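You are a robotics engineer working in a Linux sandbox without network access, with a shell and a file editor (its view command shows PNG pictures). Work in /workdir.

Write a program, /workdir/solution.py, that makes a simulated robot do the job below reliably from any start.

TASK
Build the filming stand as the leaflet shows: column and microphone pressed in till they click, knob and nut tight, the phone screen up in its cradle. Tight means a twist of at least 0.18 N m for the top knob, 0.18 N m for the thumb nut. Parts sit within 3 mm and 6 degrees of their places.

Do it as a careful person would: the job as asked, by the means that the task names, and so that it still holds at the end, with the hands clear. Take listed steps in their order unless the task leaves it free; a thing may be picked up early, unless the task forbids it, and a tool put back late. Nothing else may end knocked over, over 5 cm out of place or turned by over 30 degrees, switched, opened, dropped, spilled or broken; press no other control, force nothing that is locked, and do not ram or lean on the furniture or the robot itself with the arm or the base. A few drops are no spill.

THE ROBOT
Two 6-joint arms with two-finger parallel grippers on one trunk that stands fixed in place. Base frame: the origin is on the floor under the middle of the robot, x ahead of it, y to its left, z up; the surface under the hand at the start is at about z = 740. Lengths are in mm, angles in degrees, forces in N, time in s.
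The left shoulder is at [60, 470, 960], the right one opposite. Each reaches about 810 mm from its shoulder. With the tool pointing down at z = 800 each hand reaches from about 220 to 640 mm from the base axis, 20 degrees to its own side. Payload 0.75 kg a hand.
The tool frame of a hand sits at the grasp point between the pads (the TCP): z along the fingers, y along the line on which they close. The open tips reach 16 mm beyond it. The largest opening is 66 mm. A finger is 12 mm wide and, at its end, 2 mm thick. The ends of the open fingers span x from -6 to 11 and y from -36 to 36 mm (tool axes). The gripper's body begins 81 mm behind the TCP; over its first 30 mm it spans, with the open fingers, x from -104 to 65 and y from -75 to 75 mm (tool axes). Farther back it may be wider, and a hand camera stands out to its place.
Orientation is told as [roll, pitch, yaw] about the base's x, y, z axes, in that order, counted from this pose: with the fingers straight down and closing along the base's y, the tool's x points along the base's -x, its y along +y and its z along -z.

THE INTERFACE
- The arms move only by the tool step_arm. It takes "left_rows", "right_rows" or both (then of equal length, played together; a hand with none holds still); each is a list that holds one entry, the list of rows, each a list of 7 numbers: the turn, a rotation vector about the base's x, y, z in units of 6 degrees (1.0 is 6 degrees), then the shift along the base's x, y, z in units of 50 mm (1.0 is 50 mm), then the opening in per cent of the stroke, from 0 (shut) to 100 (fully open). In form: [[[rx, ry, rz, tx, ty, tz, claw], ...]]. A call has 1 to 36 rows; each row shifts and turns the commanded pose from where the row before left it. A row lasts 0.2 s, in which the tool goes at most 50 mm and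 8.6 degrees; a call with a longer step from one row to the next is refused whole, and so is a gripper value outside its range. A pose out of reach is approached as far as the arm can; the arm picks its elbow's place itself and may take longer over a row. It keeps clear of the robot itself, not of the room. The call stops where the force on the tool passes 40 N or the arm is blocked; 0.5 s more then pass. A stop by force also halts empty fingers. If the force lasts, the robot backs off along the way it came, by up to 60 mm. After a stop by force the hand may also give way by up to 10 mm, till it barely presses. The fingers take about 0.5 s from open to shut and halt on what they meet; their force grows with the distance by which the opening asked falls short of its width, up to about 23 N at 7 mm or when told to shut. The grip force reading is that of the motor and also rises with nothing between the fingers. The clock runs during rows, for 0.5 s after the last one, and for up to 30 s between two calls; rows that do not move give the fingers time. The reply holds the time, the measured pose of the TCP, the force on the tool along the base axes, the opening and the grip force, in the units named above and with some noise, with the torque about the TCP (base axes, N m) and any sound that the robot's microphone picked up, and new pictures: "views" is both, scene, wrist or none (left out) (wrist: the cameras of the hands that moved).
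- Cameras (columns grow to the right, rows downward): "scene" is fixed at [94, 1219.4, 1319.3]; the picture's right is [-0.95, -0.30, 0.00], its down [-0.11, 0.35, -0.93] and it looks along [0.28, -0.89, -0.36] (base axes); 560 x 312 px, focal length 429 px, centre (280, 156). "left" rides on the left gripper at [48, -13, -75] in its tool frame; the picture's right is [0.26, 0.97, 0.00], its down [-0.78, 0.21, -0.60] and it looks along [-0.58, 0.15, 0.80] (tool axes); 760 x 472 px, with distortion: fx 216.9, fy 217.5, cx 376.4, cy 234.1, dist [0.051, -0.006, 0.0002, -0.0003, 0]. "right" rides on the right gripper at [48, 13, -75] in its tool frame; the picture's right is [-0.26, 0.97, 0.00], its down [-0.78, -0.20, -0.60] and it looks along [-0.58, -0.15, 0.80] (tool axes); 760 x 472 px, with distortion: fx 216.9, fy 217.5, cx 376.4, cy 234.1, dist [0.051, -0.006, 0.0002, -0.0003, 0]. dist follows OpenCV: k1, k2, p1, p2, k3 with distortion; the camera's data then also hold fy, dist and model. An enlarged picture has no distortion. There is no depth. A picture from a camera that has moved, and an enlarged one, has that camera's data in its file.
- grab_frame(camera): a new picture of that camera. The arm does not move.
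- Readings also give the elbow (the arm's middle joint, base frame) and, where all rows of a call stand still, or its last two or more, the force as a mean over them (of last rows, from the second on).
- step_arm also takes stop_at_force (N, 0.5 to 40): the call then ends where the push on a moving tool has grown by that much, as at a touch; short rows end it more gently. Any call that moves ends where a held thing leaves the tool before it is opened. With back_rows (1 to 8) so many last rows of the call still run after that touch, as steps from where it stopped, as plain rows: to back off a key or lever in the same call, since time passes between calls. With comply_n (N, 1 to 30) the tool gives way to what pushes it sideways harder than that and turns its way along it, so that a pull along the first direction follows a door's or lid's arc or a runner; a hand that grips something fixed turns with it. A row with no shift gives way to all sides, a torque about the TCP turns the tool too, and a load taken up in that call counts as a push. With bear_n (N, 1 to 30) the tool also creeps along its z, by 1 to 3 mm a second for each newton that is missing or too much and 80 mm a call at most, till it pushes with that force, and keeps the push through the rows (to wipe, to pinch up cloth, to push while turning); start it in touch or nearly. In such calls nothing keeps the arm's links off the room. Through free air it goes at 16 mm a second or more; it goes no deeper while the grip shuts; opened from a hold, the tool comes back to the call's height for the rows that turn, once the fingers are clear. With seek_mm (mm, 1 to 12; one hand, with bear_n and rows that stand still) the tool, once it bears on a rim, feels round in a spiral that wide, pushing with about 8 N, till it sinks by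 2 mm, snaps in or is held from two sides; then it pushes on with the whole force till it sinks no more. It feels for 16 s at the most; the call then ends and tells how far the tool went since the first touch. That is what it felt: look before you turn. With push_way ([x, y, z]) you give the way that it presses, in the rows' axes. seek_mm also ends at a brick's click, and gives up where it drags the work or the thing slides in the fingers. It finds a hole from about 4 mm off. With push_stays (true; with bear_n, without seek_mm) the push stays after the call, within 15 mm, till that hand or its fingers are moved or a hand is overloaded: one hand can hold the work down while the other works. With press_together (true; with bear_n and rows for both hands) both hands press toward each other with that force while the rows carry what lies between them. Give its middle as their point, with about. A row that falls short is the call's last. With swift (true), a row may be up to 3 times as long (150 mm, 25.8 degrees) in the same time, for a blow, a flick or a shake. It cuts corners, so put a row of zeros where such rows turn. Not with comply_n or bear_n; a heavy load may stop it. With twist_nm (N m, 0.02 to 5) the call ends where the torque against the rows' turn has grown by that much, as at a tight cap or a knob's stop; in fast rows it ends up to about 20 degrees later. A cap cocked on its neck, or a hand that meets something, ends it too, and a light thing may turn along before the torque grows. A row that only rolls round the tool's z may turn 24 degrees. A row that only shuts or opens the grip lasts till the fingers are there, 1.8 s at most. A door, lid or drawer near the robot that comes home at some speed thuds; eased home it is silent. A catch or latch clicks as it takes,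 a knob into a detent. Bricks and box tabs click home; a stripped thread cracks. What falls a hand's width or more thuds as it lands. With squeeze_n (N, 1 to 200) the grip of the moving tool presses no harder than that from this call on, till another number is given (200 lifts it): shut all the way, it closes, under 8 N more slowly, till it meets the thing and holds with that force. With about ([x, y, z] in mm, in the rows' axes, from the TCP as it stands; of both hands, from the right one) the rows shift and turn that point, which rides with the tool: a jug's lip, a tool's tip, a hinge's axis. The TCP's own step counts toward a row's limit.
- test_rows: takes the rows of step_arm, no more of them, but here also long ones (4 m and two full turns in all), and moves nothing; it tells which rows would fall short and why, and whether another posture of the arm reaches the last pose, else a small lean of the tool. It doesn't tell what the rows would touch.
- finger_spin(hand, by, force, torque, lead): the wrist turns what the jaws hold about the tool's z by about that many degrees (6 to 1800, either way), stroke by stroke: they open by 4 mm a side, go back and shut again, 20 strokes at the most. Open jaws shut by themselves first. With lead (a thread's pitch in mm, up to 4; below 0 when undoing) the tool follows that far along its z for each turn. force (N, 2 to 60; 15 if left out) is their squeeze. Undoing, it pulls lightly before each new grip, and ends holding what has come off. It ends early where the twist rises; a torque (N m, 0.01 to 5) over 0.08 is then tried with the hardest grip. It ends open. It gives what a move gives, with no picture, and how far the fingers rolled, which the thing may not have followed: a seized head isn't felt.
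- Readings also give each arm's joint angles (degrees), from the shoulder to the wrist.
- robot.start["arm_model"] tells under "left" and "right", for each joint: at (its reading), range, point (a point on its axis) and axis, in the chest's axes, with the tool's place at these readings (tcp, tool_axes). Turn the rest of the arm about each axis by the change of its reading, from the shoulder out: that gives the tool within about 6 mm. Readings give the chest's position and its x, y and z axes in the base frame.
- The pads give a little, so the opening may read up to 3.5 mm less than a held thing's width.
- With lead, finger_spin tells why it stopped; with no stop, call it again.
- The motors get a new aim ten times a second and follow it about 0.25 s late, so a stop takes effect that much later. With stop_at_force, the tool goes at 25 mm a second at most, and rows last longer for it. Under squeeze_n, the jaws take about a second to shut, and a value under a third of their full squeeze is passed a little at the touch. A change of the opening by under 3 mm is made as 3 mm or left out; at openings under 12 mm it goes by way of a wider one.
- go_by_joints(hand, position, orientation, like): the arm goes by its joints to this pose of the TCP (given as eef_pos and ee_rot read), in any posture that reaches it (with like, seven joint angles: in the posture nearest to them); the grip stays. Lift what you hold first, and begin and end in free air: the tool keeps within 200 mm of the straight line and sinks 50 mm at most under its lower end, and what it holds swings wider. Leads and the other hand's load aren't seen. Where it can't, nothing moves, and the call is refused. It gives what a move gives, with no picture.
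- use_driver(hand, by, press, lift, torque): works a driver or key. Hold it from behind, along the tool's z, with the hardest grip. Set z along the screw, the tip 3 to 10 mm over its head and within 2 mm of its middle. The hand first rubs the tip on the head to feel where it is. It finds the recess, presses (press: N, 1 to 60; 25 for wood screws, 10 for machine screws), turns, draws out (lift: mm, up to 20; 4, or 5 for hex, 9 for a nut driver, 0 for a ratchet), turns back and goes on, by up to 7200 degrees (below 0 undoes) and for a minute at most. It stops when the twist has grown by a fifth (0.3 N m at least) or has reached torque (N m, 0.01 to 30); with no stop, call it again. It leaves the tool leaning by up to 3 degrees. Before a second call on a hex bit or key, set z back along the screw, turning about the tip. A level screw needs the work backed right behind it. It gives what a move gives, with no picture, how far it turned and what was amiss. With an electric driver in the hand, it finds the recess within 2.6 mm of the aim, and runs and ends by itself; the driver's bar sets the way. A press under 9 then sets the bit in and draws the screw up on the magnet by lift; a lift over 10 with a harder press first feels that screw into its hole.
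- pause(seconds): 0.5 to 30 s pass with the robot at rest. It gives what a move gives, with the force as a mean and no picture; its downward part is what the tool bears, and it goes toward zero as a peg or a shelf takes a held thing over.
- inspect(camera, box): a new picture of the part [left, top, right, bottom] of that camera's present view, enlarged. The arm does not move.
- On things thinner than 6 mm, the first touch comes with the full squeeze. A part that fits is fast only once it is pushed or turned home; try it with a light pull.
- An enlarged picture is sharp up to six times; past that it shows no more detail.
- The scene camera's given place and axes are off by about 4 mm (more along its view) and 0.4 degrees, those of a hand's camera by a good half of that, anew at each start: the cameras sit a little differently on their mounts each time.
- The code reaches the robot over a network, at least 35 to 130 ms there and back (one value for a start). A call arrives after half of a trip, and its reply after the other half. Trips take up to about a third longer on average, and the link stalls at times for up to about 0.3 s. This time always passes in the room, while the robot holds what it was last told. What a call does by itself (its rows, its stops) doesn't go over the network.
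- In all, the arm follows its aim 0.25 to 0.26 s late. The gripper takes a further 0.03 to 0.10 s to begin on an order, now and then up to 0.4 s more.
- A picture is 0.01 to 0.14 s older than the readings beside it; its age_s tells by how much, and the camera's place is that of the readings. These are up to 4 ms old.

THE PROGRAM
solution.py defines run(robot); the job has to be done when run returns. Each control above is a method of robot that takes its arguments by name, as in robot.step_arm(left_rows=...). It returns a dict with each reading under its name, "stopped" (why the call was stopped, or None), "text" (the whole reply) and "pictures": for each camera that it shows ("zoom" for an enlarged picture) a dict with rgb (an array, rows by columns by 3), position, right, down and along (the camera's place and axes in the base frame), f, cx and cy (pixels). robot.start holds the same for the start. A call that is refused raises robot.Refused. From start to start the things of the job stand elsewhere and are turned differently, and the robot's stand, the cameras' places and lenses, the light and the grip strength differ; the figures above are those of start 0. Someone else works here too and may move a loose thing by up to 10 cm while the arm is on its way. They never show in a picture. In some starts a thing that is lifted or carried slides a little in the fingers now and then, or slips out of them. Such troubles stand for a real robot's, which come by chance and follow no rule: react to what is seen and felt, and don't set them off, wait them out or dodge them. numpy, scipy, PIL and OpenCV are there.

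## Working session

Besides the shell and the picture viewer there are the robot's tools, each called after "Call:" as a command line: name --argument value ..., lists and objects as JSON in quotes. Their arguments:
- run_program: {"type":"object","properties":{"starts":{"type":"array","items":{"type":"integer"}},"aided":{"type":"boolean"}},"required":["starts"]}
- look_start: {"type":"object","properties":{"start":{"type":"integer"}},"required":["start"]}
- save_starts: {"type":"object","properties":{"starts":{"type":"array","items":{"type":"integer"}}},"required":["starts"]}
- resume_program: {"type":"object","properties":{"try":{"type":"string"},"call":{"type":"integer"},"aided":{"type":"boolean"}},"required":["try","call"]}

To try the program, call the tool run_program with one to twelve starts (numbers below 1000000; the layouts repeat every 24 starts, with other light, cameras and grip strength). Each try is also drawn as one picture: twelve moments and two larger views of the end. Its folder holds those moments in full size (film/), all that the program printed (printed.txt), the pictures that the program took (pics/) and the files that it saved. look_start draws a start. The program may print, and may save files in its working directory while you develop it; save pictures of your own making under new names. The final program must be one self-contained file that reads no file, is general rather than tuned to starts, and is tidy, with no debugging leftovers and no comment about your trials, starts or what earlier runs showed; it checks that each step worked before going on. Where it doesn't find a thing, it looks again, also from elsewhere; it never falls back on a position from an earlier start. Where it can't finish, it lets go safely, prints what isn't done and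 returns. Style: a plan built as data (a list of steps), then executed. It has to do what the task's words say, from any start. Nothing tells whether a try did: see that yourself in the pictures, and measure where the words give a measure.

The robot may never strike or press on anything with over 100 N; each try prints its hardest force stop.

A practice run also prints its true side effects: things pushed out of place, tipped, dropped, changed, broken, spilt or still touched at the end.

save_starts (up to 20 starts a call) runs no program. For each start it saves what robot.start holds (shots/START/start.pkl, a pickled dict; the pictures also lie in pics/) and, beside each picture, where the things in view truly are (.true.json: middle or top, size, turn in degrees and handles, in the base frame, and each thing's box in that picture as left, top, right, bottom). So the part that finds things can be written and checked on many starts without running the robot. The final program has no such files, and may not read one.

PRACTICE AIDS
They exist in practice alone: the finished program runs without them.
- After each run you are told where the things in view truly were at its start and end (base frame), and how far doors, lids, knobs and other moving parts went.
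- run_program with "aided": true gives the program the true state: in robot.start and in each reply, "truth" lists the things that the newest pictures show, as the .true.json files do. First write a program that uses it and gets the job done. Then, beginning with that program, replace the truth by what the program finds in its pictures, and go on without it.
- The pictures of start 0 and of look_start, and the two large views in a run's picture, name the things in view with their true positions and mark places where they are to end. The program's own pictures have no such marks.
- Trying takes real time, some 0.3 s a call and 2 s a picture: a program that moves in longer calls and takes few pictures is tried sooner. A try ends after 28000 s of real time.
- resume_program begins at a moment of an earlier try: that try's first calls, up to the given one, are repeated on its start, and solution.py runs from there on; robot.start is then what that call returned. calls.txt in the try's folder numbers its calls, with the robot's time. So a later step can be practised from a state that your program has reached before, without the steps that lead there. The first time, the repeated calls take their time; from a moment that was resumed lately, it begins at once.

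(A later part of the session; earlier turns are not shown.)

View /workdir/runs/030_start0/film.png

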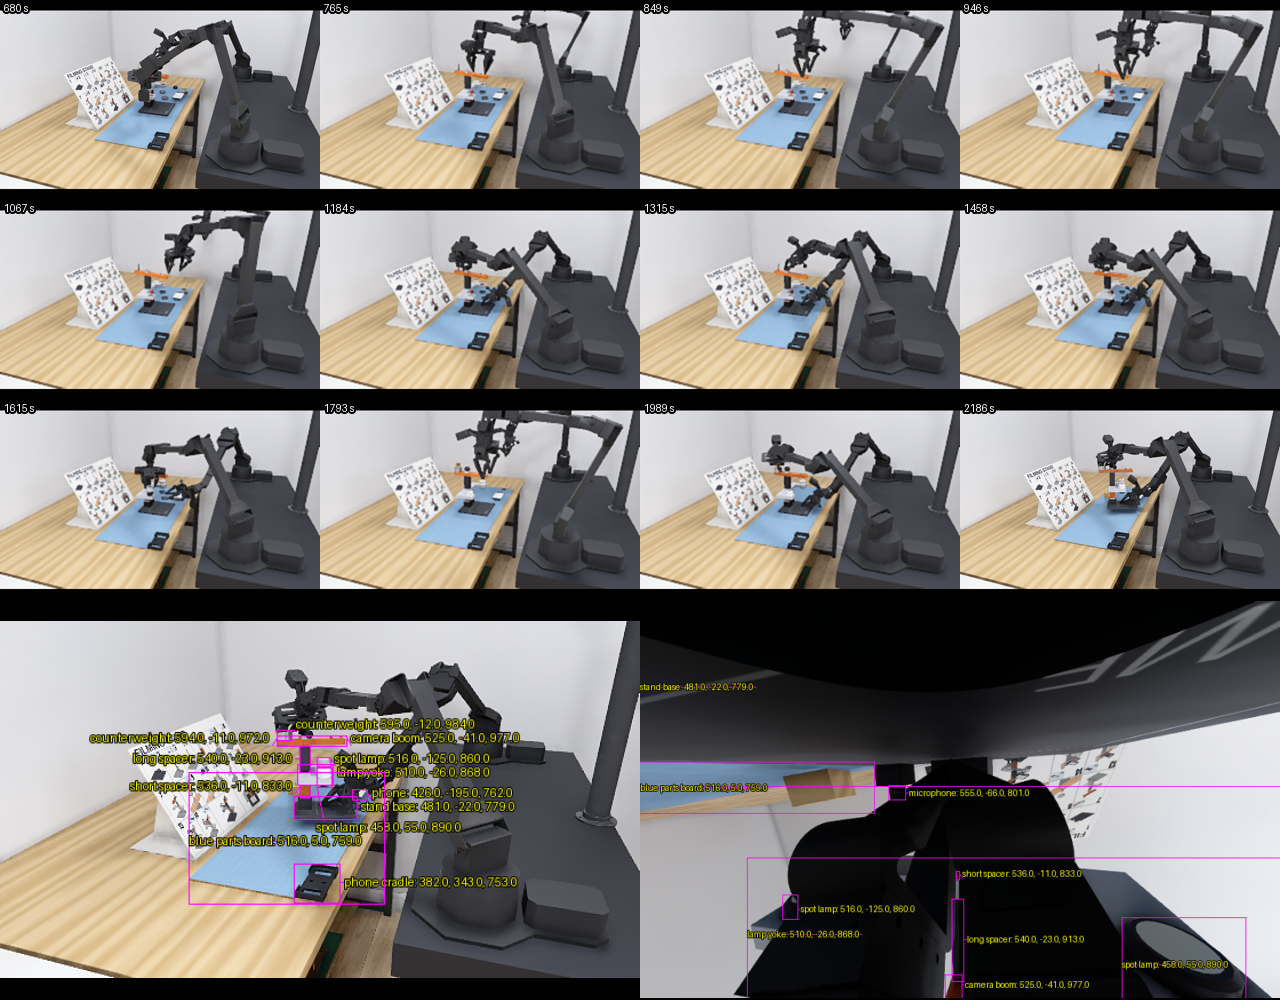

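```bash
cd /workdir && ls && wc -l src/*.py && cat build.sh dv.sh lg.sh && cat src/a_geom.py src/b_parts.py
```

```text
__pycache__
build.sh
dev
dv.sh
lg.sh
old
pics
runs
shots
solution.py
src
start0
   292 src/a_geom.py
   170 src/b_parts.py
   203 src/c_vision.py
    58 src/d_kin.py
   308 src/e_arm.py
    78 src/f_mat.py
   162 src/g_room.py
   188 src/h_search.py
   232 src/i_grasp.py
   165 src/j_scout.py
   121 src/k_fitting.py
   343 src/l_builder.py
    62 src/m_plan.py
  2382 total
#!/bin/bash
# usage: build.sh [extra files]
cd /workdir; python3 - "$@" <<'PY'
import sys,glob
open('solution.py','w').write('\n\n'.join(open(f).read().rstrip('\n')+'\n' for f in sorted(glob.glob('src/*.py'))+sys.argv[1:]))
PY
python3 -m py_compile solution.py && wc -l solution.py
#!/bin/bash
# usage: dv.sh LIMIT [RUN K] [skip list]
cd /workdir; if [ -n "$2" ] && [ "$2" != - ]; then R="('$2',$3)"; else R=None; fi
echo "LIMIT=$1; RESUME=$R; SKIP=[$4]" > dev/cfg.py; ./build.sh dev/hook.py dev/cfg.py dev/lim.py $5
#!/bin/bash
# usage: lg.sh RUN_startS [from call] [to call] [exclude regex]
grep -v "stock_up\|^  File\|^    \S\|^     *[~^]\|Traceback" /workdir/runs/$1/log.txt | awk -v a=${2:-0} -v b=${3:-99999} '$1+0>=a && $1+0<=b' | grep -Ev "${4:-zzzz}" | tr -s ' ' | sed 's/\[ /[/g; s/ \]/]/g' | cut -c1-${W:-190}
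import re
from contextlib import suppress
from copy import copy
from dataclasses import dataclass
from functools import cache, cached_property

import cv2
import numpy as np
from scipy.optimize import minimize
from scipy.spatial import ConvexHull, cKDTree
from scipy.spatial.transform import Rotation

# ---------------------------------------------------------------------------
# Poses: 4x4 matrices, millimetres and degrees
# ---------------------------------------------------------------------------
X, Y, Z = np.eye(3)
DOWN = np.diag([-1.0, 1.0, -1.0, 1.0])


def unit(v):
    return np.asarray(v, float) / (np.linalg.norm(v, axis=-1, keepdims=True) + 1e-12)


def norm(v):
    return float(np.linalg.norm(v))


def turn(vector):
    """Rotation matrix of a rotation vector in degrees."""
    return cv2.Rodrigues(np.radians(np.asarray(vector, float)))[0]


def turn_of(T):
    return np.degrees(Rotation.from_matrix(T[..., :3, :3]).as_rotvec())


def pose(p=(0, 0, 0), R=None):
    T = np.eye(4)
    T[:3, 3] = p
    if R is not None:
        T[:3, :3] = R[:3, :3]
    return T


def spin(axis, angles):
    """Poses turned about axis 0, 1 or 2 by one angle or by each of many."""
    i, j = (axis + 1) % 3, (axis + 2) % 3
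    T = np.zeros(np.shape(angles) + (4, 4))
    T[..., axis, axis] = T[..., 3, 3] = 1
    T[..., i, i] = T[..., j, j] = np.cos(np.radians(angles))
    T[..., j, i] = np.sin(np.radians(angles))
    T[..., i, j] = -T[..., j, i]
    return T


def inv(T):
    result = T.copy()
    result[..., :3, :3] = np.swapaxes(T[..., :3, :3], -1, -2)
    result[..., :3, 3] = -(T[..., :3, :3] * T[..., :3, 3:]).sum(-2)
    return result


def apply(T, points):
    """One point or many, carried by one pose or by each of many."""
    points = np.asarray(points, float)
    place = T[..., :3, 3] if points.ndim == 1 else T[..., None, :3, 3]
    return points @ np.swapaxes(T[..., :3, :3], -1, -2) + place


def shifted(T, by):
    result = T + np.zeros(np.shape(by)[:-1] + (4, 4))
    result[..., :3, 3] += by
    return result


def nudged(T, step):
    """T shifted by step[:3] and turned about its own origin by step[3:] (outer axes)."""
    return pose(T[:3, 3] + step[:3], turn(step[3:]) @ T[:3, :3])


def gap(A, B):
    """The step that nudges A into B."""
    return np.concatenate([B[..., :3, 3] - A[..., :3, 3], turn_of(B @ inv(A))], -1)


def between(A, B, count):
    """So many poses on the straight way from A to B, B included."""
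    step = gap(A, B)
    return np.array([nudged(A, step * (i + 1) / count) for i in range(count)])


def yaw_of(T):
    return float(np.degrees(np.arctan2(T[1, 0] - T[0, 1], T[0, 0] + T[1, 1])))


def tilt_of(T):
    return float(np.degrees(np.arccos(np.clip(T[2, 2], -1, 1))))


def wrap(angle, period=360.0):
    return (angle + period / 2) % period - period / 2


def aimed(azimuth, tilt):
    """The tool leaning from straight down toward an azimuth, its camera underneath."""
    return spin(2, azimuth) @ spin(1, -np.asarray(tilt, float)) @ DOWN


# ---------------------------------------------------------------------------
# Shapes: convex solids (for hiding and collision) and the edges a camera sees
# ---------------------------------------------------------------------------
STEP, LINE = 0, 1


def rect(x0, x1, y0, y1, z):
    return [(x0, y0, z), (x1, y0, z), (x1, y1, z), (x0, y1, z)]


def square(width, z, x=0.0, y=0.0):
    return rect(x - width / 2, x + width / 2, y - width / 2, y + width / 2, z)


def circle(radius, z, x=0.0, y=0.0, n=24):
    a = np.arange(n) * 2 * np.pi / n
    return np.stack([x + radius * np.cos(a), y + radius * np.sin(a), np.full(n, float(z))], 1)


class Shape:
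    def __init__(self, spacing=1.0, halo=-0.35, berth=0.0):
        """spacing: of its edge points; halo: how much more than itself it hides; berth: the room it is given."""
        self.spacing, self.halo, self.berth = spacing, halo, berth
        self.corners, self.limbs = [], []
        self.points, self.tangents, self.kinds = np.zeros((0, 3)), np.zeros((0, 3)), np.zeros(0, int)

    def count(self, length):
        return max(2, int(length / self.spacing))

    def _edges(self, points, tangents, kind):
        self.points = np.vstack([self.points, points])
        self.tangents = np.vstack([self.tangents, np.broadcast_to(tangents, points.shape)])
        self.kinds = np.append(self.kinds, np.full(len(points), kind))

    def line(self, a, b, kind=STEP):
        a, b = np.array(a, float), np.array(b, float)
        length = norm(b - a)
        margin = min(0.25, 1.2 / length)
        self._edges(a + np.linspace(margin, 1 - margin, self.count(length))[:, None] * (b - a), unit(b - a), kind)
        return self

    def loop(self, corners, kind=STEP):
        for a, b in zip(corners, list(corners[1:]) + [corners[0]]):
            self.line(a, b, kind)
        return self

    def ring(self, radius, z, x=0.0, y=0.0):
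        rim = circle(1, 0, n=max(20, self.count(6.3 * radius)))
        self._edges(rim * radius + (x, y, z), np.cross(Z, rim), STEP)
        return self

    def solid(self, corners):
        self.corners.append(np.array(corners, float))
        return self

    def prism(self, bottom, top, foot=True):
        self.solid(list(bottom) + list(top)).loop(top)
        for a, b in zip(bottom, top):
            self.line(a, b)
        return self.loop(bottom) if foot else self

    def box(self, x0, x1, y0, y1, z0, z1, foot=True):
        return self.prism(rect(x0, x1, y0, y1, z0), rect(x0, x1, y0, y1, z1), foot)

    def post(self, width, z0, z1, x=0.0, y=0.0, foot=True):
        return self.prism(square(width, z0, x, y), square(width, z1, x, y), foot)

    def lathe(self, profile, rings=(), x=0.0, y=0.0):
        """A convex turned body; profile holds (radius, z), rings the entries that are sharp edges."""
        self.solid(np.vstack([circle(r, z, x, y, 12) for r, z in profile]))
        self.limbs += [(x, y, *a, *b) for a, b in zip(profile, profile[1:]) if abs(b[1] - a[1]) > 0.3]
        for i in rings:
            self.ring(*profile[i], x, y)
        return self

    def rod(self, radius, z0, z1, x=0.0, y=0.0, rings=(0, 1)):
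        return self.lathe([(radius, z0), (radius, z1)], rings, x, y)

    @cached_property
    def planes(self):
        """For each solid: its faces (n, d with n.x + d < 0 inside), its middle and its half size."""
        result = []
        for corners in self.corners:
            low, high = corners.min(0), corners.max(0)
            box = np.hstack([np.vstack([np.eye(3), -np.eye(3)]), np.concatenate([-high, low])[:, None]])
            faces = np.unique(np.round(np.vstack([ConvexHull(corners).equations, box]), 4) + 0.0, axis=0)
            result.append((faces, (low + high) / 2, (high - low) / 2))
        return result

    @cached_property
    def hull(self):
        corners = np.vstack(self.corners)
        return corners[ConvexHull(corners).vertices]

    @cached_property
    def middle(self):
        return (self.hull.min(0) + self.hull.max(0)) / 2

    @cached_property
    def radius(self):
        return np.linalg.norm(self.hull - self.middle, axis=1).max()

    @cached_property
    def skin(self):
        """Points all over the surface, the corners and edges first."""
        spacing, edges, faces = np.clip(self.radius / 10, 3.5, 25), [], []
        for corners in self.corners:
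            for a, b, c in corners[ConvexHull(corners).simplices]:
                n = int(2 * max(norm(a - b), norm(b - c), norm(c - a)) / spacing) + 1
                i, j = np.nonzero(np.add.outer(np.arange(n + 1), np.arange(n + 1)) <= n)
                points = (np.outer(i, a) + np.outer(j, b) + np.outer(n - i - j, c)) / n
                edges.append(points[i * j * (n - i - j) == 0])
                faces.append(points)
        points = np.vstack(self.corners + edges + faces)
        tree, covered, kept = cKDTree(points), np.zeros(len(points), bool), []
        for i in range(len(points)):
            if not covered[i]:
                kept.append(i)
                covered[tree.query_ball_point(points[i], 0.9 * spacing)] = True
        return np.vstack([points[kept], self.hull])

    def outline(self, eye):
        """Edge points, tangents and kinds for an eye at this place in the shape's own frame."""
        points, tangents, kinds = [self.points], [self.tangents], [self.kinds]
        for x, y, r0, z0, r1, z1 in self.limbs:
            slope = (r1 - r0) / (z1 - z0)
            cosine = (r0 + slope * (eye[2] - z0)) / (np.hypot(eye[0] - x, eye[1] - y) + 1e-9)
            if abs(cosine) >= 1:
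                continue
            share = np.linspace(0.12, 0.88, self.count(1.5 * np.hypot(r1 - r0, z1 - z0)))[:, None]
            for side in (-1, 1):
                a = np.arctan2(eye[1] - y, eye[0] - x) + side * np.arccos(cosine)
                p0, p1 = (np.array([x + r * np.cos(a), y + r * np.sin(a), z]) for r, z in ((r0, z0), (r1, z1)))
                points.append(p0 + share * (p1 - p0))
                tangents.append(np.tile(unit(p1 - p0), (len(share), 1)))
                kinds.append(np.full(len(share), STEP))
        return np.vstack(points), np.vstack(tangents), np.concatenate(kinds)

    def hides(self, points, eye, grow):
        """Which of the points (own frame) lie behind or in a solid that is grown by so much."""
        hidden = np.zeros(len(points), bool)
        ray = eye - points
        square_length = (ray ** 2).sum(1)
        for faces, middle, half in self.planes:
            along = np.clip(((middle - points) * ray).sum(1) / square_length, 0, 1)
            miss = ((points + along[:, None] * ray - middle) ** 2).sum(1)
            near = np.flatnonzero((miss < (norm(half) + max(grow, 0)) ** 2) & ~hidden)
            if len(near):
                height = points[near] @ faces[:, :3].T + faces[:, 3] - grow
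                rate = ray[near] @ faces[:, :3].T + 1e-9
                cross = -height / rate
                enter = np.where(rate < 0, cross, 0).max(1)
                leave = np.where(rate > 0, cross, 1).min(1)
                hidden[near] = np.maximum(enter, 0) < np.minimum(leave, 1)
        return hidden

    def distance(self, points, cap):
        """About how far each point (own frame) lies outside the solids, cap at the most."""
        result = np.full(points.shape[:-1], float(cap))
        for faces, middle, half in self.planes:
            offset = np.abs(points - middle) - half
            near = (offset[..., 0] < cap) & (offset[..., 1] < cap) & (offset[..., 2] < cap)
            if near.any():
                result[near] = np.minimum(result[near], (faces[:, :3] @ points[near].T + faces[:, 3:]).max(0))
        return result


def clearance(movers, obstacles, cap):
    """How near shapes come to the obstacles (cap at the most); movers holds each shape with its many poses."""
    result = np.full(len(movers[0][1]), float(cap))
    middles = np.array([apply(poses, shape.middle) for shape, poses in movers])
    sizes = np.array([shape.radius + shape.berth for shape, _ in movers])[:, None]
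    for body in obstacles:
        back, other = inv(body.world), body.shape
        bounds = other.distance(apply(back, middles), 400) - sizes - other.berth
        for (shape, poses), bound in zip(movers, bounds):
            near, berth = bound < result, shape.berth + other.berth
            if near.any():
                if shape.radius < other.radius:
                    distance = other.distance(apply(back @ poses[near], shape.skin), cap + berth)
                else:
                    distance = shape.distance(apply(inv(back @ poses[near]), other.skin), cap + berth)
                result[near] = np.minimum(result[near], distance.min(1) - berth)
    return result
# ---------------------------------------------------------------------------
# The things of the job. The world frame lies in the middle of the mat's top, x away from the robot.
# A part's frame is upright and unturned when the part is built in; its origin is under its (main) hole.
# ---------------------------------------------------------------------------
MAT_HALF = np.array([150.0, 400.0])
MAT_HEIGHT, TABLE_LEVEL = 746.0, -6.0
COLUMN_AT, MIC_AT = np.array([55.1, 0.0]), np.array([55.1, -61.9])
LAMP_HOLE, BOOM_STUD, CRADLE_AT, PITCH = np.array([-53.7, 95.8]), 55.2, -89.8, 1.25


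def mat_shape(grid):
    shape = Shape(2.0).loop(rect(-149.8, 149.8, -399.8, 399.8, 0))
    for x in range(-130, 131, 20) if grid else ():
        shape.line((x, -380, 0), (x, 380, 0), LINE)
    for y in range(-380, 381, 20) if grid else ():
        shape.line((-130, y, 0), (130, y, 0), LINE)
    return shape


def base_shape():
    return (Shape().post(169, 0, 11.7, foot=False).loop(rect(-76.1, 22.1, -72.9, 72.9, 11.8), LINE)
            .post(39.4, 11.7, 41.6, *COLUMN_AT).loop(square(20.3, 41.6, *COLUMN_AT))
            .post(23.5, 11.7, 29.6, *MIC_AT).ring(3.1, 29.6, *MIC_AT))


def column_shape():
    return (Shape().prism(square(17.1, 0), square(20.1, 1.5)).post(20.1, 1.5, 27.6, foot=False)
            .post(29.5, 27.6, 33.4).post(20.1, 33.4, 193.2, foot=False)
            .prism(square(20.1, 193.2), square(16, 195.4), foot=False)
            .lathe([(3.86, 195.4), (3.86, 216.6), (3.0, 217.7)], [2]))


def mic_shape():
    return (Shape().rod(2.9, 0, 13.8, rings=[0]).rod(6.85, 13.8, 43.6, rings=[0])
            .lathe([(7.2, 43.6), (11.3, 47.9), (11.3, 65.5), (8.2, 70.6), (2.5, 73.8)], [0]))


def spacer_shape(height):
    return Shape().post(29.6, 0, height - 0.4).loop(square(20.6, height - 0.4))


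def yoke_shape():
    shape = Shape().solid(rect(-17, 17, -76, 76, 0) + rect(-17, 17, -76, 76, 15.6)).loop(square(20.2, 15.6))
    corners = [(17, -116.9), (17, 116.9), (-74.9, 116.9), (-74.9, 75.1), (-17, 75.1), (-17, -75.1), (-74.9, -75.1),
               (-74.9, -116.9)]
    for z in (0.1, 15.6):
        shape.loop([(x, y, z) for x, y in corners])
    for x, y in corners:
        shape.line((x, y, 0), (x, y, 15.6))
    for side in (-1, 1):
        arm = (-74.9, 17, side * 75.1, side * 116.9)
        shape.solid(rect(*arm, 0) + rect(*arm, 15.6)).ring(14.8, 15.6, LAMP_HOLE[0], side * LAMP_HOLE[1])
    return shape


def boom_shape():
    shape = Shape().box(-114.6, 75, -15.8, 15.8, 0.1, 15.6).loop(square(20.2, 15.6))
    shape.lathe([(3.86, 15.6), (3.86, 55), (3.0, 56)], [0, 2], BOOM_STUD)
    for x in (CRADLE_AT - 14, CRADLE_AT + 14):
        shape.rod(3.8, 15.6, 21.5, x, rings=[0])
    return shape


def disc_shape(radius, height, hole):
    return Shape().rod(radius, 0, height).ring(hole, height)


def knob_shape():
    return Shape().lathe([(15.7, 0.3), (15.7, 17.1), (12.6, 21.0), (7, 23.1), (1, 23.8)], [0, 1])


def nut_shape():
    return Shape().rod(8.7, 0, 3.6, rings=[0]).rod(12.75, 3.6, 15.9).ring(4.1, 15.9)


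def lamp_shape():
    return (Shape().rod(14.5, 0, 23.7, rings=[0]).rod(20, 23.7, 28.9)
            .lathe([(17, 28.9), (17, 43.6), (14.8, 45.9)]).ring(4.9, 46.2))


def cradle_shape():
    shape = Shape().solid(rect(-28.7, 28.7, -60, 60, 0) + rect(-28.7, 28.7, -60, 60, 7.8))
    wall = [(-31.5, 31), (-31.5, 62.4), (31.5, 62.4), (31.5, 31), (28.8, 31), (28.8, 59.8), (-28.8, 59.8), (-28.8, 31)]
    for side in (-1, 1):
        for z in (0.1, 7.8):
            shape.line((side * 28.7, -31, z), (side * 28.7, 31, z))
        shape.ring(4.2, 7.8, side * 14).loop(rect(-20, 20, side * 31, side * 52.5, 7.8))
        shape.loop([(x, side * y, 14.7) for x, y in wall])
        for x, y in wall[:4]:
            shape.line((x, side * y, 0), (x, side * y, 14.7))
        for (x0, y0), (x1, y1) in zip(wall[:3], wall[1:4]):
            shape.line((x0, side * y0, 0.1), (x1, side * y1, 0.1))
        for x0, x1, y0 in ((-31.5, -28.8, 31), (28.8, 31.5, 31), (-31.5, 31.5, 59.8)):
            shape.solid(rect(x0, x1, side * y0, side * 62.4, 0) + rect(x0, x1, side * y0, side * 62.4, 14.7))
    return shape


def phone_shape():
    shape = Shape().box(-27.6, 27.6, -58.5, 58.5, 0.6, 8.4).ring(4.2, 8.7, 0, -49.5)
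    return shape.line((-26, -40.2, 8.7), (26, -40.2, 8.7)).line((-26, 52.7, 8.7), (26, 52.7, 8.7))


def slab(x0, x1, y0, y1, z0, z1, **options):
    return Shape(**options).solid(rect(x0, x1, y0, y1, z0) + rect(x0, x1, y0, y1, z1))


SHAPES = {
    "base": base_shape(), "column": column_shape(), "microphone": mic_shape(),
    "short spacer": spacer_shape(55), "long spacer": spacer_shape(75), "yoke": yoke_shape(), "boom": boom_shape(),
    "washer": disc_shape(15, 9, 4.25), "weight": disc_shape(21, 11.9, 4.1), "knob": knob_shape(), "nut": nut_shape(),
    "lamp": lamp_shape(), "cradle": cradle_shape(), "phone": phone_shape(),
    "column rest": Shape().post(44, 0, 32).loop(square(21.4, 32)),
    "microphone rest": Shape().post(26, 0, 18).ring(3.5, 18),
    "leaflet": Shape().solid(rect(-4, 250, -225, 225, 0) + rect(150, 250, -225, 225, 275)),
}


# The gripper in its tool frame. A finger's frame lies on its gripping face; side is +1 or -1 along y.
def finger_shape(side):
    tip = [(-1.3, 0, 15.8), (8.5, 0, 15.8), (-1.3, 2.5, 15.8), (8.5, 2.5, 15.8)]
    knee = [(-19, 4.5, -38), (18.5, 4.5, -38), (-19, 16, -38), (18.5, 22, -38)]
    heel = [(-25, 6, -54), (26, 6, -48), (26, 24, -48), (26, 6, -56), (26, 24, -56), (-22, 20, -54)]
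    root = [(x, y, -79) for x in (-21, 21) for y in (7, 27)]
    shape = Shape(halo=1.8)
    for corners in (tip + knee, knee + heel + root):
        shape.solid([(x, side * y, z) for x, y, z in corners])
    return shape


def palm_shape(side):
    shape = Shape(halo=2.0, berth=4)
    for x0, x1, y0, y1, z0, z1 in ((-22, 22, -75, 75, -104, -79), (20, 34, -35, 35, -104, -79),
                                   (-39, 22, -23, 23, -215, -104), (-66, -38, -15, 15, -136, -104)):
        shape.solid(rect(x0, x1, y0, y1, z0) + rect(x0, x1, y0, y1, z1))
    shape.solid([(x, y, z) for x, z in ((-108, -116), (-99, -88), (-58, -108), (-69, -139)) for y in (-23, 23)])
    return shape.solid([(x, side * y, z) for x, z in ((44, -84), (54, -70), (67, -80), (58, -94), (34, -92))
                        for y in (4, 26)])


FOREARM_SHAPE = slab(-30, 320, -28, 28, -26, 26, halo=2.0, berth=12)
UPPER_ARM_SHAPE = slab(-25, 85, -35, 35, 0, 330, halo=2.0, berth=12)

# What the arms keep clear of: the table, the wall at its right end, the robot's own stand (in its frame)
# and, till they are found, the room that the parts and the leaflet may take
TABLE_SHAPE = slab(-190, 600, -700, 700, -60, TABLE_LEVEL).solid(
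    rect(-150, 150, -400, 400, -60) + rect(-150, 150, -400, 400, 0))
WALL_SHAPE = slab(-700, 600, -800, -695, -60, 900)
STAND_SHAPE = slab(-300, 175, -620, 620, 600, 833).rod(95, 833, 910, 60, 470).rod(95, 833, 910, 60, -470)
UNSEEN_SHAPE = slab(-200, 250, -480, 480, 0, 230).solid(rect(168, 500, -350, 400, 0) + rect(320, 500, -350, 400, 275))

# A part's paints from its foot up (each reaches to that height), the turn about its z that changes nothing,
# and the ways in which it can rest (tilts about its x and y), the usual one first
KINDS = {
    "base": ({"dark": 99}, 360, [(0, 0)]),
    "yoke": ({"pale": 99}, 360, [(0, 0), (180, 0)]),
    "boom": ({"orange": 15.7, "pale": 99}, 360, [(0, 0), (90, 0), (-90, 0)]),
    "cradle": ({"dark": 99}, 180, [(0, 0), (180, 0)]),
    "phone": ({"pale": 99}, 360, [(0, 0)]),
    "column rest": ({"wood": 99}, 90, [(0, 0)]),
    "column": ({"pale": 999}, 90, [(0, 91.7)]),
    "lamp": ({"dark": 23.7, "pale": 99}, 0, [(0, 0), (0, 77), (0, 101), (0, 180)]),
    "long spacer": ({"dark": 99}, 90, [(0, 0), (0, 90)]),
    "short spacer": ({"orange": 99}, 90, [(0, 0), (0, 90)]),
    "microphone rest": ({"wood": 99}, 90, [(0, 0)]),
    "microphone": ({"pale": 13.8, "dark": 43.6, "red": 99}, 0, [(0, 83)]),
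    "weight": ({"pale": 99}, 0, [(0, 0), (0, 90)]),
    "knob": ({"dark": 99}, 0, [(0, 0), (0, 90), (0, 170)]),
    "washer": ({"pale": 99}, 0, [(0, 0), (0, 90)]),
    "nut": ({"brass": 99}, 0, [(0, 0), (0, 180), (0, 90)]),
}
```

```bash
cd /workdir && cat src/l_builder.py src/m_plan.py
```

```text
# ---------------------------------------------------------------------------
# Handling parts
# ---------------------------------------------------------------------------
class Hands:
    def __init__(self, room, scout):
        self.room, self.scout, self.latest = room, scout, None

    @property
    def holder(self):
        return next((arm for arm in self.room.arms if arm.held), None)

    def approach(self, hold, goal):
        """Takes the tool of a hold to a pose, with the other arm out of its way."""
        arm, q, self.latest = hold.arm, hold.arm.joints(goal), hold
        postures = np.vstack([hold.postures, np.linspace(arm.q, np.nan_to_num(q), 6)])
        room = clearance(arm.movers(postures, Arm.STROKE, arm.load), arm.other.bodies, 40)
        if room.min() < 25 and not arm.other.hold:
            self.scout.park(arm.other)
        self.room.travel(arm, q, hold.opening)

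    def reach_for(self, part, hold):
        """Brings the open fingers round a part."""
        arm = hold.arm
        self.approach(hold, shifted(part.world @ hold.grasp, BACK_OFF * hold.way))
        if part in self.room.built:
            merits = self.scout.study([arm], part, apply(part.world @ hold.grasp, PINCH), 45, (5, 3, 1.5, 0.8))
            found = merits[part] > FAIR_FIT
        else:
            found = self.scout.look_at(arm, part)
        if not found:
            raise Trouble(f"the {part.name} is not where it was")
        goal, arm.hold = part.world @ hold.grasp, hold
        for distance, pace in ((22, 10), (8, 6), (0, 4)):
            arm.glide(shifted(goal, distance * hold.way), pace)
        if norm(apply(arm.hand.T, PINCH) - apply(goal, PINCH)) > 1.4:
            arm.settle(goal, 1.2, 3, hold.way)

    def shut(self, arm):
        arm.grip(0)
        if abs(arm.width - arm.hold.width) > 4:
            raise Trouble(f"the {arm.hold.part.name} is not between the fingers")

    def withdraw(self, arm):
        """Lets go and draws the hand back."""
        hold, part = arm.hold, arm.held
        arm.relax()
        if part:
            part.attach(None)
            arm.held = None
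            arm.lag.reload()
        arm.grip(hold.opening)
        arm.glide(shifted(arm.hand.T, BACK_OFF * hold.way), 8)
        arm.hold = None

    def pick(self, part, hold):
        arm, lift = hold.arm, self.room.lift_for(part)
        self.reach_for(part, hold)
        seen = apply(inv(arm.hand.T) @ part.world, hold.grasp[:3, 3])
        self.shut(arm)
        part.parent, part.T, arm.held = arm.hand, shifted(inv(hold.grasp), seen * (1, 0, 1)), part
        arm.lag.reload()
        arm.glide(shifted(arm.hand.T, lift * Z), 8)
        arm.hold = None

    def sits_right(self, hold):
        """Whether the held part lies in the fingers as the hold has it."""
        arm, part = hold.arm, hold.arm.held
        if arm.width < hold.width - 5 or not self.scout.look_at_load(arm):
            raise Trouble(f"the {part.name} has slipped")
        slip = part.T @ hold.grasp
        return norm(apply(slip, PINCH) - PINCH) < 4.5 and norm(turn_of(slip)) < 8

    def carry(self, part, first, last, height):
        """Brings a part so high over its next place; returns False if it shifts in the fingers on the way."""
        picked = not first.arm.held
        if picked:
            self.pick(part, first)
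        part.T = part.T @ first.grasp @ inv(last.grasp)
        if picked and not self.sits_right(last):
            return False
        self.approach(last, shifted(last.part.T @ inv(part.T), height * Z))
        return self.sits_right(last)

    def set_down(self, hold):
        arm, part = hold.arm, hold.arm.held
        goal, arm.hold = hold.part.T @ inv(part.T), hold
        arm.glide(shifted(goal, 8 * Z), 8)
        arm.glide(shifted(goal, -3 * Z), 3, free=False)
        self.withdraw(arm)
        part.T = hold.part.T
        if not self.scout.look_at(arm, part):
            raise Trouble(f"the {part.name} didn't stay where it was set down")

    def put_away(self, arm):
        """Sets down what an arm holds, wherever there is room."""
        part = arm.held
        holds = best_detour(part, [Held(arm)], [], self.room, self.room)[1]
        if holds is None:
            raise Trouble(f"there is no room to set the {part.name} down")
        first, last = holds
        part.T = part.T @ first.grasp @ inv(last.grasp)
        self.approach(last, shifted(last.part.T @ inv(part.T), LIFT * Z))
        self.set_down(last)

    def touch(self, part, hold):
        """Lays the hand on a built part, ready to press; returns the tool's pose."""
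        self.reach_for(part, hold)
        self.shut(hold.arm)
        if hold.width == 0:
            hold.arm.glide(shifted(hold.arm.hand.T, -6 * Z), 2, free=False)
        return hold.arm.hand.T

    def back_out(self, arm):
        """Frees an arm from whatever it was at, keeping what it still holds."""
        if arm.held and arm.width < 3:
            self.room.things.remove(arm.held)
            arm.held = None
        if arm.held and arm.hold:
            arm.glide(shifted(arm.hand.T, self.room.lift_for(arm.held, 0) * Z), 4, free=False)
        elif arm.hold:
            self.withdraw(arm)
        arm.hold = None
        arm.sync()


# ---------------------------------------------------------------------------
# Carrying out the steps
# ---------------------------------------------------------------------------
class Builder:
    TWISTS = (105, 75, 50, 32, 20)

    def __init__(self, robot):
        arms = []
        for side in ("right", "left"):
            Arm(robot, side, arms)
        self.room = Room(arms)
        self.scout = Scout(robot, self.room)
        self.hands = Hands(self.room, self.scout)
        self.placed, self.watchers, self.foreseen, self.clicks = {}, arms, False, 0

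    def carry_out(self, step):
        """Does a step; after any trouble it looks round afresh and tries again, another way."""
        self.room.shunned = []
        for attempt in range(6):
            try:
                if attempt:
                    self.recover()
                return getattr(self, step.action)(step)
            except Trouble as trouble:
                print(f"Trouble in '{step.action} {step.part}': {trouble}")
        raise Trouble(f"'{step.action} {step.part}' failed again and again")

    def stand_back(self):
        for action in (self.hands.back_out, self.scout.park):
            for arm in sorted(self.room.arms, key=lambda arm: -arm.hand.place[2]):
                with suppress(Trouble):
                    action(arm)

    def recover(self):
        hands = self.hands
        self.room.shunned += [hands.latest] * bool(hands.latest)
        hands.latest, self.foreseen, self.watchers = None, False, []
        self.stand_back()
        self.scout.take_stock()
        if hands.holder and not self.scout.look_at_load(hands.holder):
            hands.put_away(hands.holder)

    def retire(self):
        """Leaves the hands empty and clear of the work."""
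        self.stand_back()
        if self.hands.holder:
            with suppress(Trouble):
                self.hands.put_away(self.hands.holder)
            self.stand_back()

    # Fitting

    def seats(self, room, step, part, arms, grasps=None):
        return [Holds(room, arm, part, room.seat(step)[1], step.clear + 20, drop, step.twist, grasps)
                for arm in arms for drop in {0, step.drop}]

    def picks(self, room, part):
        return [Holds(room, arm, part, part.world, room.lift_for(part)) for arm in room.arms]

    def foresee(self, steps):
        """Sets aside the parts that the stand will hem in before their turn comes."""
        room, then = self.room, copy(self.room)
        then.things, then.built = list(room.things), list(room.built)
        for step in steps:
            if step.action != "fit" or step in self.placed:
                continue
            for part in then.loose(step.part)[:1]:
                if norm(part.place - room.built[0].place) < 240:
                    before, after = (min(best_carry(p)[0] for p in self.picks(r, part)) for r in (room, then))
                    if after > max(before + 40, 70):
                        holds = best_detour(part, self.picks(room, part), self.seats(then, step, part, room.arms),
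                                            room, then)[1]
                        note("ASIDE", part.name, before, after, holds and holds[1].part.place)
                        if holds:
                            if self.hands.carry(part, *holds, LIFT):
                                self.hands.set_down(holds[1])
                            else:
                                self.hands.put_away(holds[0].arm)
                then.things.remove(part)
            then.built.append(Body(step.part, SHAPES[step.part], then.seat(step)[1]))
            then.things.append(then.built[-1])
        self.foreseen = True

    def choose(self, step):
        """The part for a step, the two holds of its next leg and whether that leg ends in its seat."""
        room, holder = self.room, self.hands.holder
        parts = [holder.held] if holder else room.loose(step.part)
        if not parts:
            raise Trouble(f"the {step.part} is nowhere to be seen")
        picks = {part: [Held(holder)] if holder else self.picks(room, part) for part in parts}
        seats = self.seats(room, step, parts[0], room.arms)
        direct = self.seats(room, step, parts[0], [holder], picks[parts[0]][0].grasps) if holder else seats
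        options = [(*best_carry(a, b), part, True) for part in parts for a in picks[part] for b in direct
                   if a.arm is b.arm]
        for part in parts:
            if min(option[0] for option in options) > 130:
                cost, holds = best_detour(part, picks[part], seats, room, room)
                options.append((cost + 40, holds, part, False))
        _, holds, part, final = min(options, key=lambda option: option[0])
        if holds is None:
            raise Trouble(f"no hand can bring the {step.part} to its place")
        return part, holds, final

    def bring(self, step):
        """Takes the step's part one leg of its way: into its seat, or to where a better grip can be had."""
        hands, room = self.hands, self.room
        part, (first, last), final = self.choose(step)
        if not hands.carry(part, first, last, step.clear + 20 if final else LIFT):
            return
        if not final:
            return hands.set_down(last)
        fitting = Fitting(self.scout, step, room.seat(step)[0], last)
        last.arm.hold, self.clicks = last, sum(arm.clicks for arm in room.arms)
        fitting.run()
        height = min(max(fitting.height, 0), step.proud)
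        hands.withdraw(last.arm)
        part.parent, part.T = fitting.host, shifted(fitting.seat, height * Z)
        self.placed[step], self.scout.seats[part], self.watchers = part, part.T, fitting.watchers
        room.built.append(part)

    def is_seated(self, step):
        """Checks the part that was let go in a step. If it doesn't sit right, it counts as loose again."""
        part = self.placed[step]
        miss = self.scout.gauge(step, part, self.watchers)
        note("GAUGE", step.part, miss)
        if miss is not None and norm(miss[:2]) < 2.2 and miss[2] < step.proud + 2 and np.abs(miss[3:5]).max() < 4:
            self.scout.seats[part] = shifted(pose(step.seat), miss[2] * Z * (step.proud > 0))
            return True
        self.room.built.remove(self.placed.pop(step))
        part.attach(None)
        if miss is None:
            raise Trouble(f"the {step.part} is not in its seat")
        return False

    def fit(self, step):
        hands = self.hands
        if hands.holder and hands.holder.held.name != step.part:
            hands.put_away(hands.holder)
        if not self.foreseen and not hands.holder:
            self.foresee(PLAN[PLAN.index(step):])
        for _ in range(7):
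            if step not in self.placed:
                self.bring(step)
            if step in self.placed and self.is_seated(step):
                return
        raise Trouble(f"the {step.part} doesn't get to its seat")

    # Pressing and tightening

    def fitted(self, step):
        """The step in which this one's part was fitted, and that part."""
        return next(entry for entry in self.placed.items() if entry[0].part == step.part)

    def press(self, step):
        """Presses a part down, harder and harder, till it clicks."""
        room, (fitting, part) = self.room, self.fitted(step)

        def clicked():
            return sum(arm.clicks for arm in room.arms) > self.clicks

        if not clicked():
            options = [Holds(room, arm, part, part.world, 0, grasps=grasps_of(part.name, True)) for arm in room.arms]
            holds = min(map(best_carry, options), key=lambda option: option[0])[1]
            if holds is None:
                raise Trouble(f"no hand can press the {part.name}")
            arm, start = holds[0].arm, self.hands.touch(part, holds[0])
            for force in range(4, 32, 3):
                sunk = arm.bear_down(start, force)
                note("press", force, sunk, arm.force, arm.width)
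                if clicked() or sunk > 10 or norm(arm.force) > 32:
                    break
            self.hands.withdraw(arm)
        if not clicked():
            raise Trouble(f"the {part.name} didn't click")
        part.T = self.scout.seats[part] = pose(fitting.seat)

    def choose_turn(self, part, seat, height):
        """A hold for turning a part, the angle of its strokes, and a hold by which the other hand steadies the base."""
        room, base, found = self.room, self.room.built[0], {}
        options = [(arm, twist) for arm in room.arms for twist in self.TWISTS]

        def surcharge(i):
            arm, twist = options[i]
            cost, turns = best_carry(Holds(room, arm, part, seat, height, twist=twist))
            if turns is None:
                return np.inf
            swept = [Body("arm", shape, T) for shape, poses in arm.movers(turns[0].postures[::2], turns[0].opening)
                     for T in poses]
            more, braces = best_carry(Holds(room, arm.other, base, base.world, 0, grasps=grasps_of("base", True),
                                            keep_off=swept))
            found[i] = turns[0], twist, braces and braces[0]
            return cost + more

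        i = cheapest([3000 / twist for _, twist in options], surcharge, 40)
        if i is None:
            raise Trouble(f"no hand can turn the {part.name}")
        return found[i]

    def tighten(self, step):
        """Screws a part down, stroke by stroke, till it stops the fingers; the other hand holds the base down."""
        room, hands, (fitting, part) = self.room, self.hands, self.fitted(step)
        height = max(part.T[2, 3] - fitting.seat[2], 0)
        hold, twist, brace = self.choose_turn(part, room.seat(fitting)[1], height)
        note("TURN", desc(hold), twist, desc(brace), apply(brace.grasp, PINCH), height)
        arm, start = hold.arm, hands.touch(room.built[0], brace)
        for force in (6, 12, 18):
            sunk = brace.arm.bear_down(start, force)
            note("brace", force, sunk, brace.arm.force)
        hands.reach_for(part, hold)
        axis, height, torques = part.world, max(part.T[2, 3] - fitting.seat[2], 0), []
        for stroke in range(int((height + 1.5) / PITCH * 360 / twist) + 1):
            tool = shifted(axis @ hold.grasp, -min(PITCH * stroke * twist / 360, height) * Z)
            hands.shut(arm)
            torques.append(arm.stroke(axis, tool, twist, hold.opening))
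        hands.withdraw(arm)
        hands.withdraw(brace.arm)
        self.scout.seats[part] = pose(fitting.seat)
        note("GAUGE", self.scout.gauge(fitting, part, [arm]))
# ---------------------------------------------------------------------------
# The plan
# ---------------------------------------------------------------------------
LEAN = 7.0
CORNERS, ALL_ROUND, SIDES = (45, 135, 225, 315), tuple(range(0, 360, 45)), (90, 270)


@dataclass(frozen=True)
class Step:
    """An action with a part. To fit it is to bring it to its seat, a place in its host's frame.

    Coming down, it is free till clear mm over its seat and is guided from gate mm on. girth is half the width of the
    peg that it puts in (below 0: of the hole that it puts over a peg). It may be let go drop mm over its seat."""
    action: str
    part: str
    host: str = ""
    seat: tuple = ()
    gate: float = 0.0
    clear: float = 0.0
    girth: float = 0.0
    bearings: tuple = ALL_ROUND
    chamfered: bool = True
    drop: float = 0.0
    proud: float = 0.0
    rocks: int = 2
    twist: float = 0.0
    span: float = 42.0


PLAN = [
    Step("fit", "column", "base", (*COLUMN_AT, 14), 27.6, 27.6, 14, CORNERS, False, proud=2.5),
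    Step("press", "column"),
    Step("fit", "microphone", "base", (*MIC_AT, 15.8), 13.8, 13.8, 3, chamfered=False, proud=2.5),
    Step("press", "microphone"),
    Step("fit", "short spacer", "column", (0, 0, 33.8), 159.4, 184, -14, CORNERS, drop=45),
    Step("fit", "yoke", "column", (0, 0, 88.8), 104.4, 129, -14, CORNERS, rocks=8),
    Step("fit", "long spacer", "column", (0, 0, 104.8), 88.4, 113, -14, CORNERS, drop=35),
    Step("fit", "boom", "column", (0, 0, 179.8), 13.4, 38, -14, CORNERS, rocks=5),
    Step("fit", "washer", "column", (0, 0, 195.8), 21.9, 21.9, -4, drop=9),
    Step("fit", "knob", "column", (0, 0, 204.8), 12.9, 12.9, -4, proud=9, twist=20),
    Step("tighten", "knob"),
    Step("fit", "lamp", "yoke", (LAMP_HOLE[0], -LAMP_HOLE[1], -8), 23.7, 23.7, 14.5, chamfered=False),
    Step("fit", "lamp", "yoke", (*LAMP_HOLE, -8), 23.7, 23.7, 14.5, chamfered=False),
    Step("fit", "weight", "boom", (BOOM_STUD, 0, 15.8), 40.2, 40.2, -4, drop=27),
    Step("fit", "weight", "boom", (BOOM_STUD, 0, 27.8), 28.2, 28.2, -4, drop=15),
    Step("fit", "nut", "boom", (BOOM_STUD, 0, 39.8), 16.2, 16.2, -4, proud=13, twist=20),
    Step("tighten", "nut"),
    Step("fit", "cradle", "boom", (CRADLE_AT, 0, 15.8), 5.7, 5.7, -4, SIDES, span=70),
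    Step("fit", "phone", "cradle", (0, 0, 7.4), 6.9, 6.9, 25, (0, 180), span=70),
]


def run(robot):
    builder, left = Builder(robot), list(PLAN)
    try:
        builder.scout.survey()
        while left:
            builder.carry_out(left[0])
            left.pop(0)
    except Trouble as trouble:
        print(f"Giving up: {trouble}. Not done:", ", ".join(f"{step.action} {step.part}" for step in left))
    builder.retire()
```

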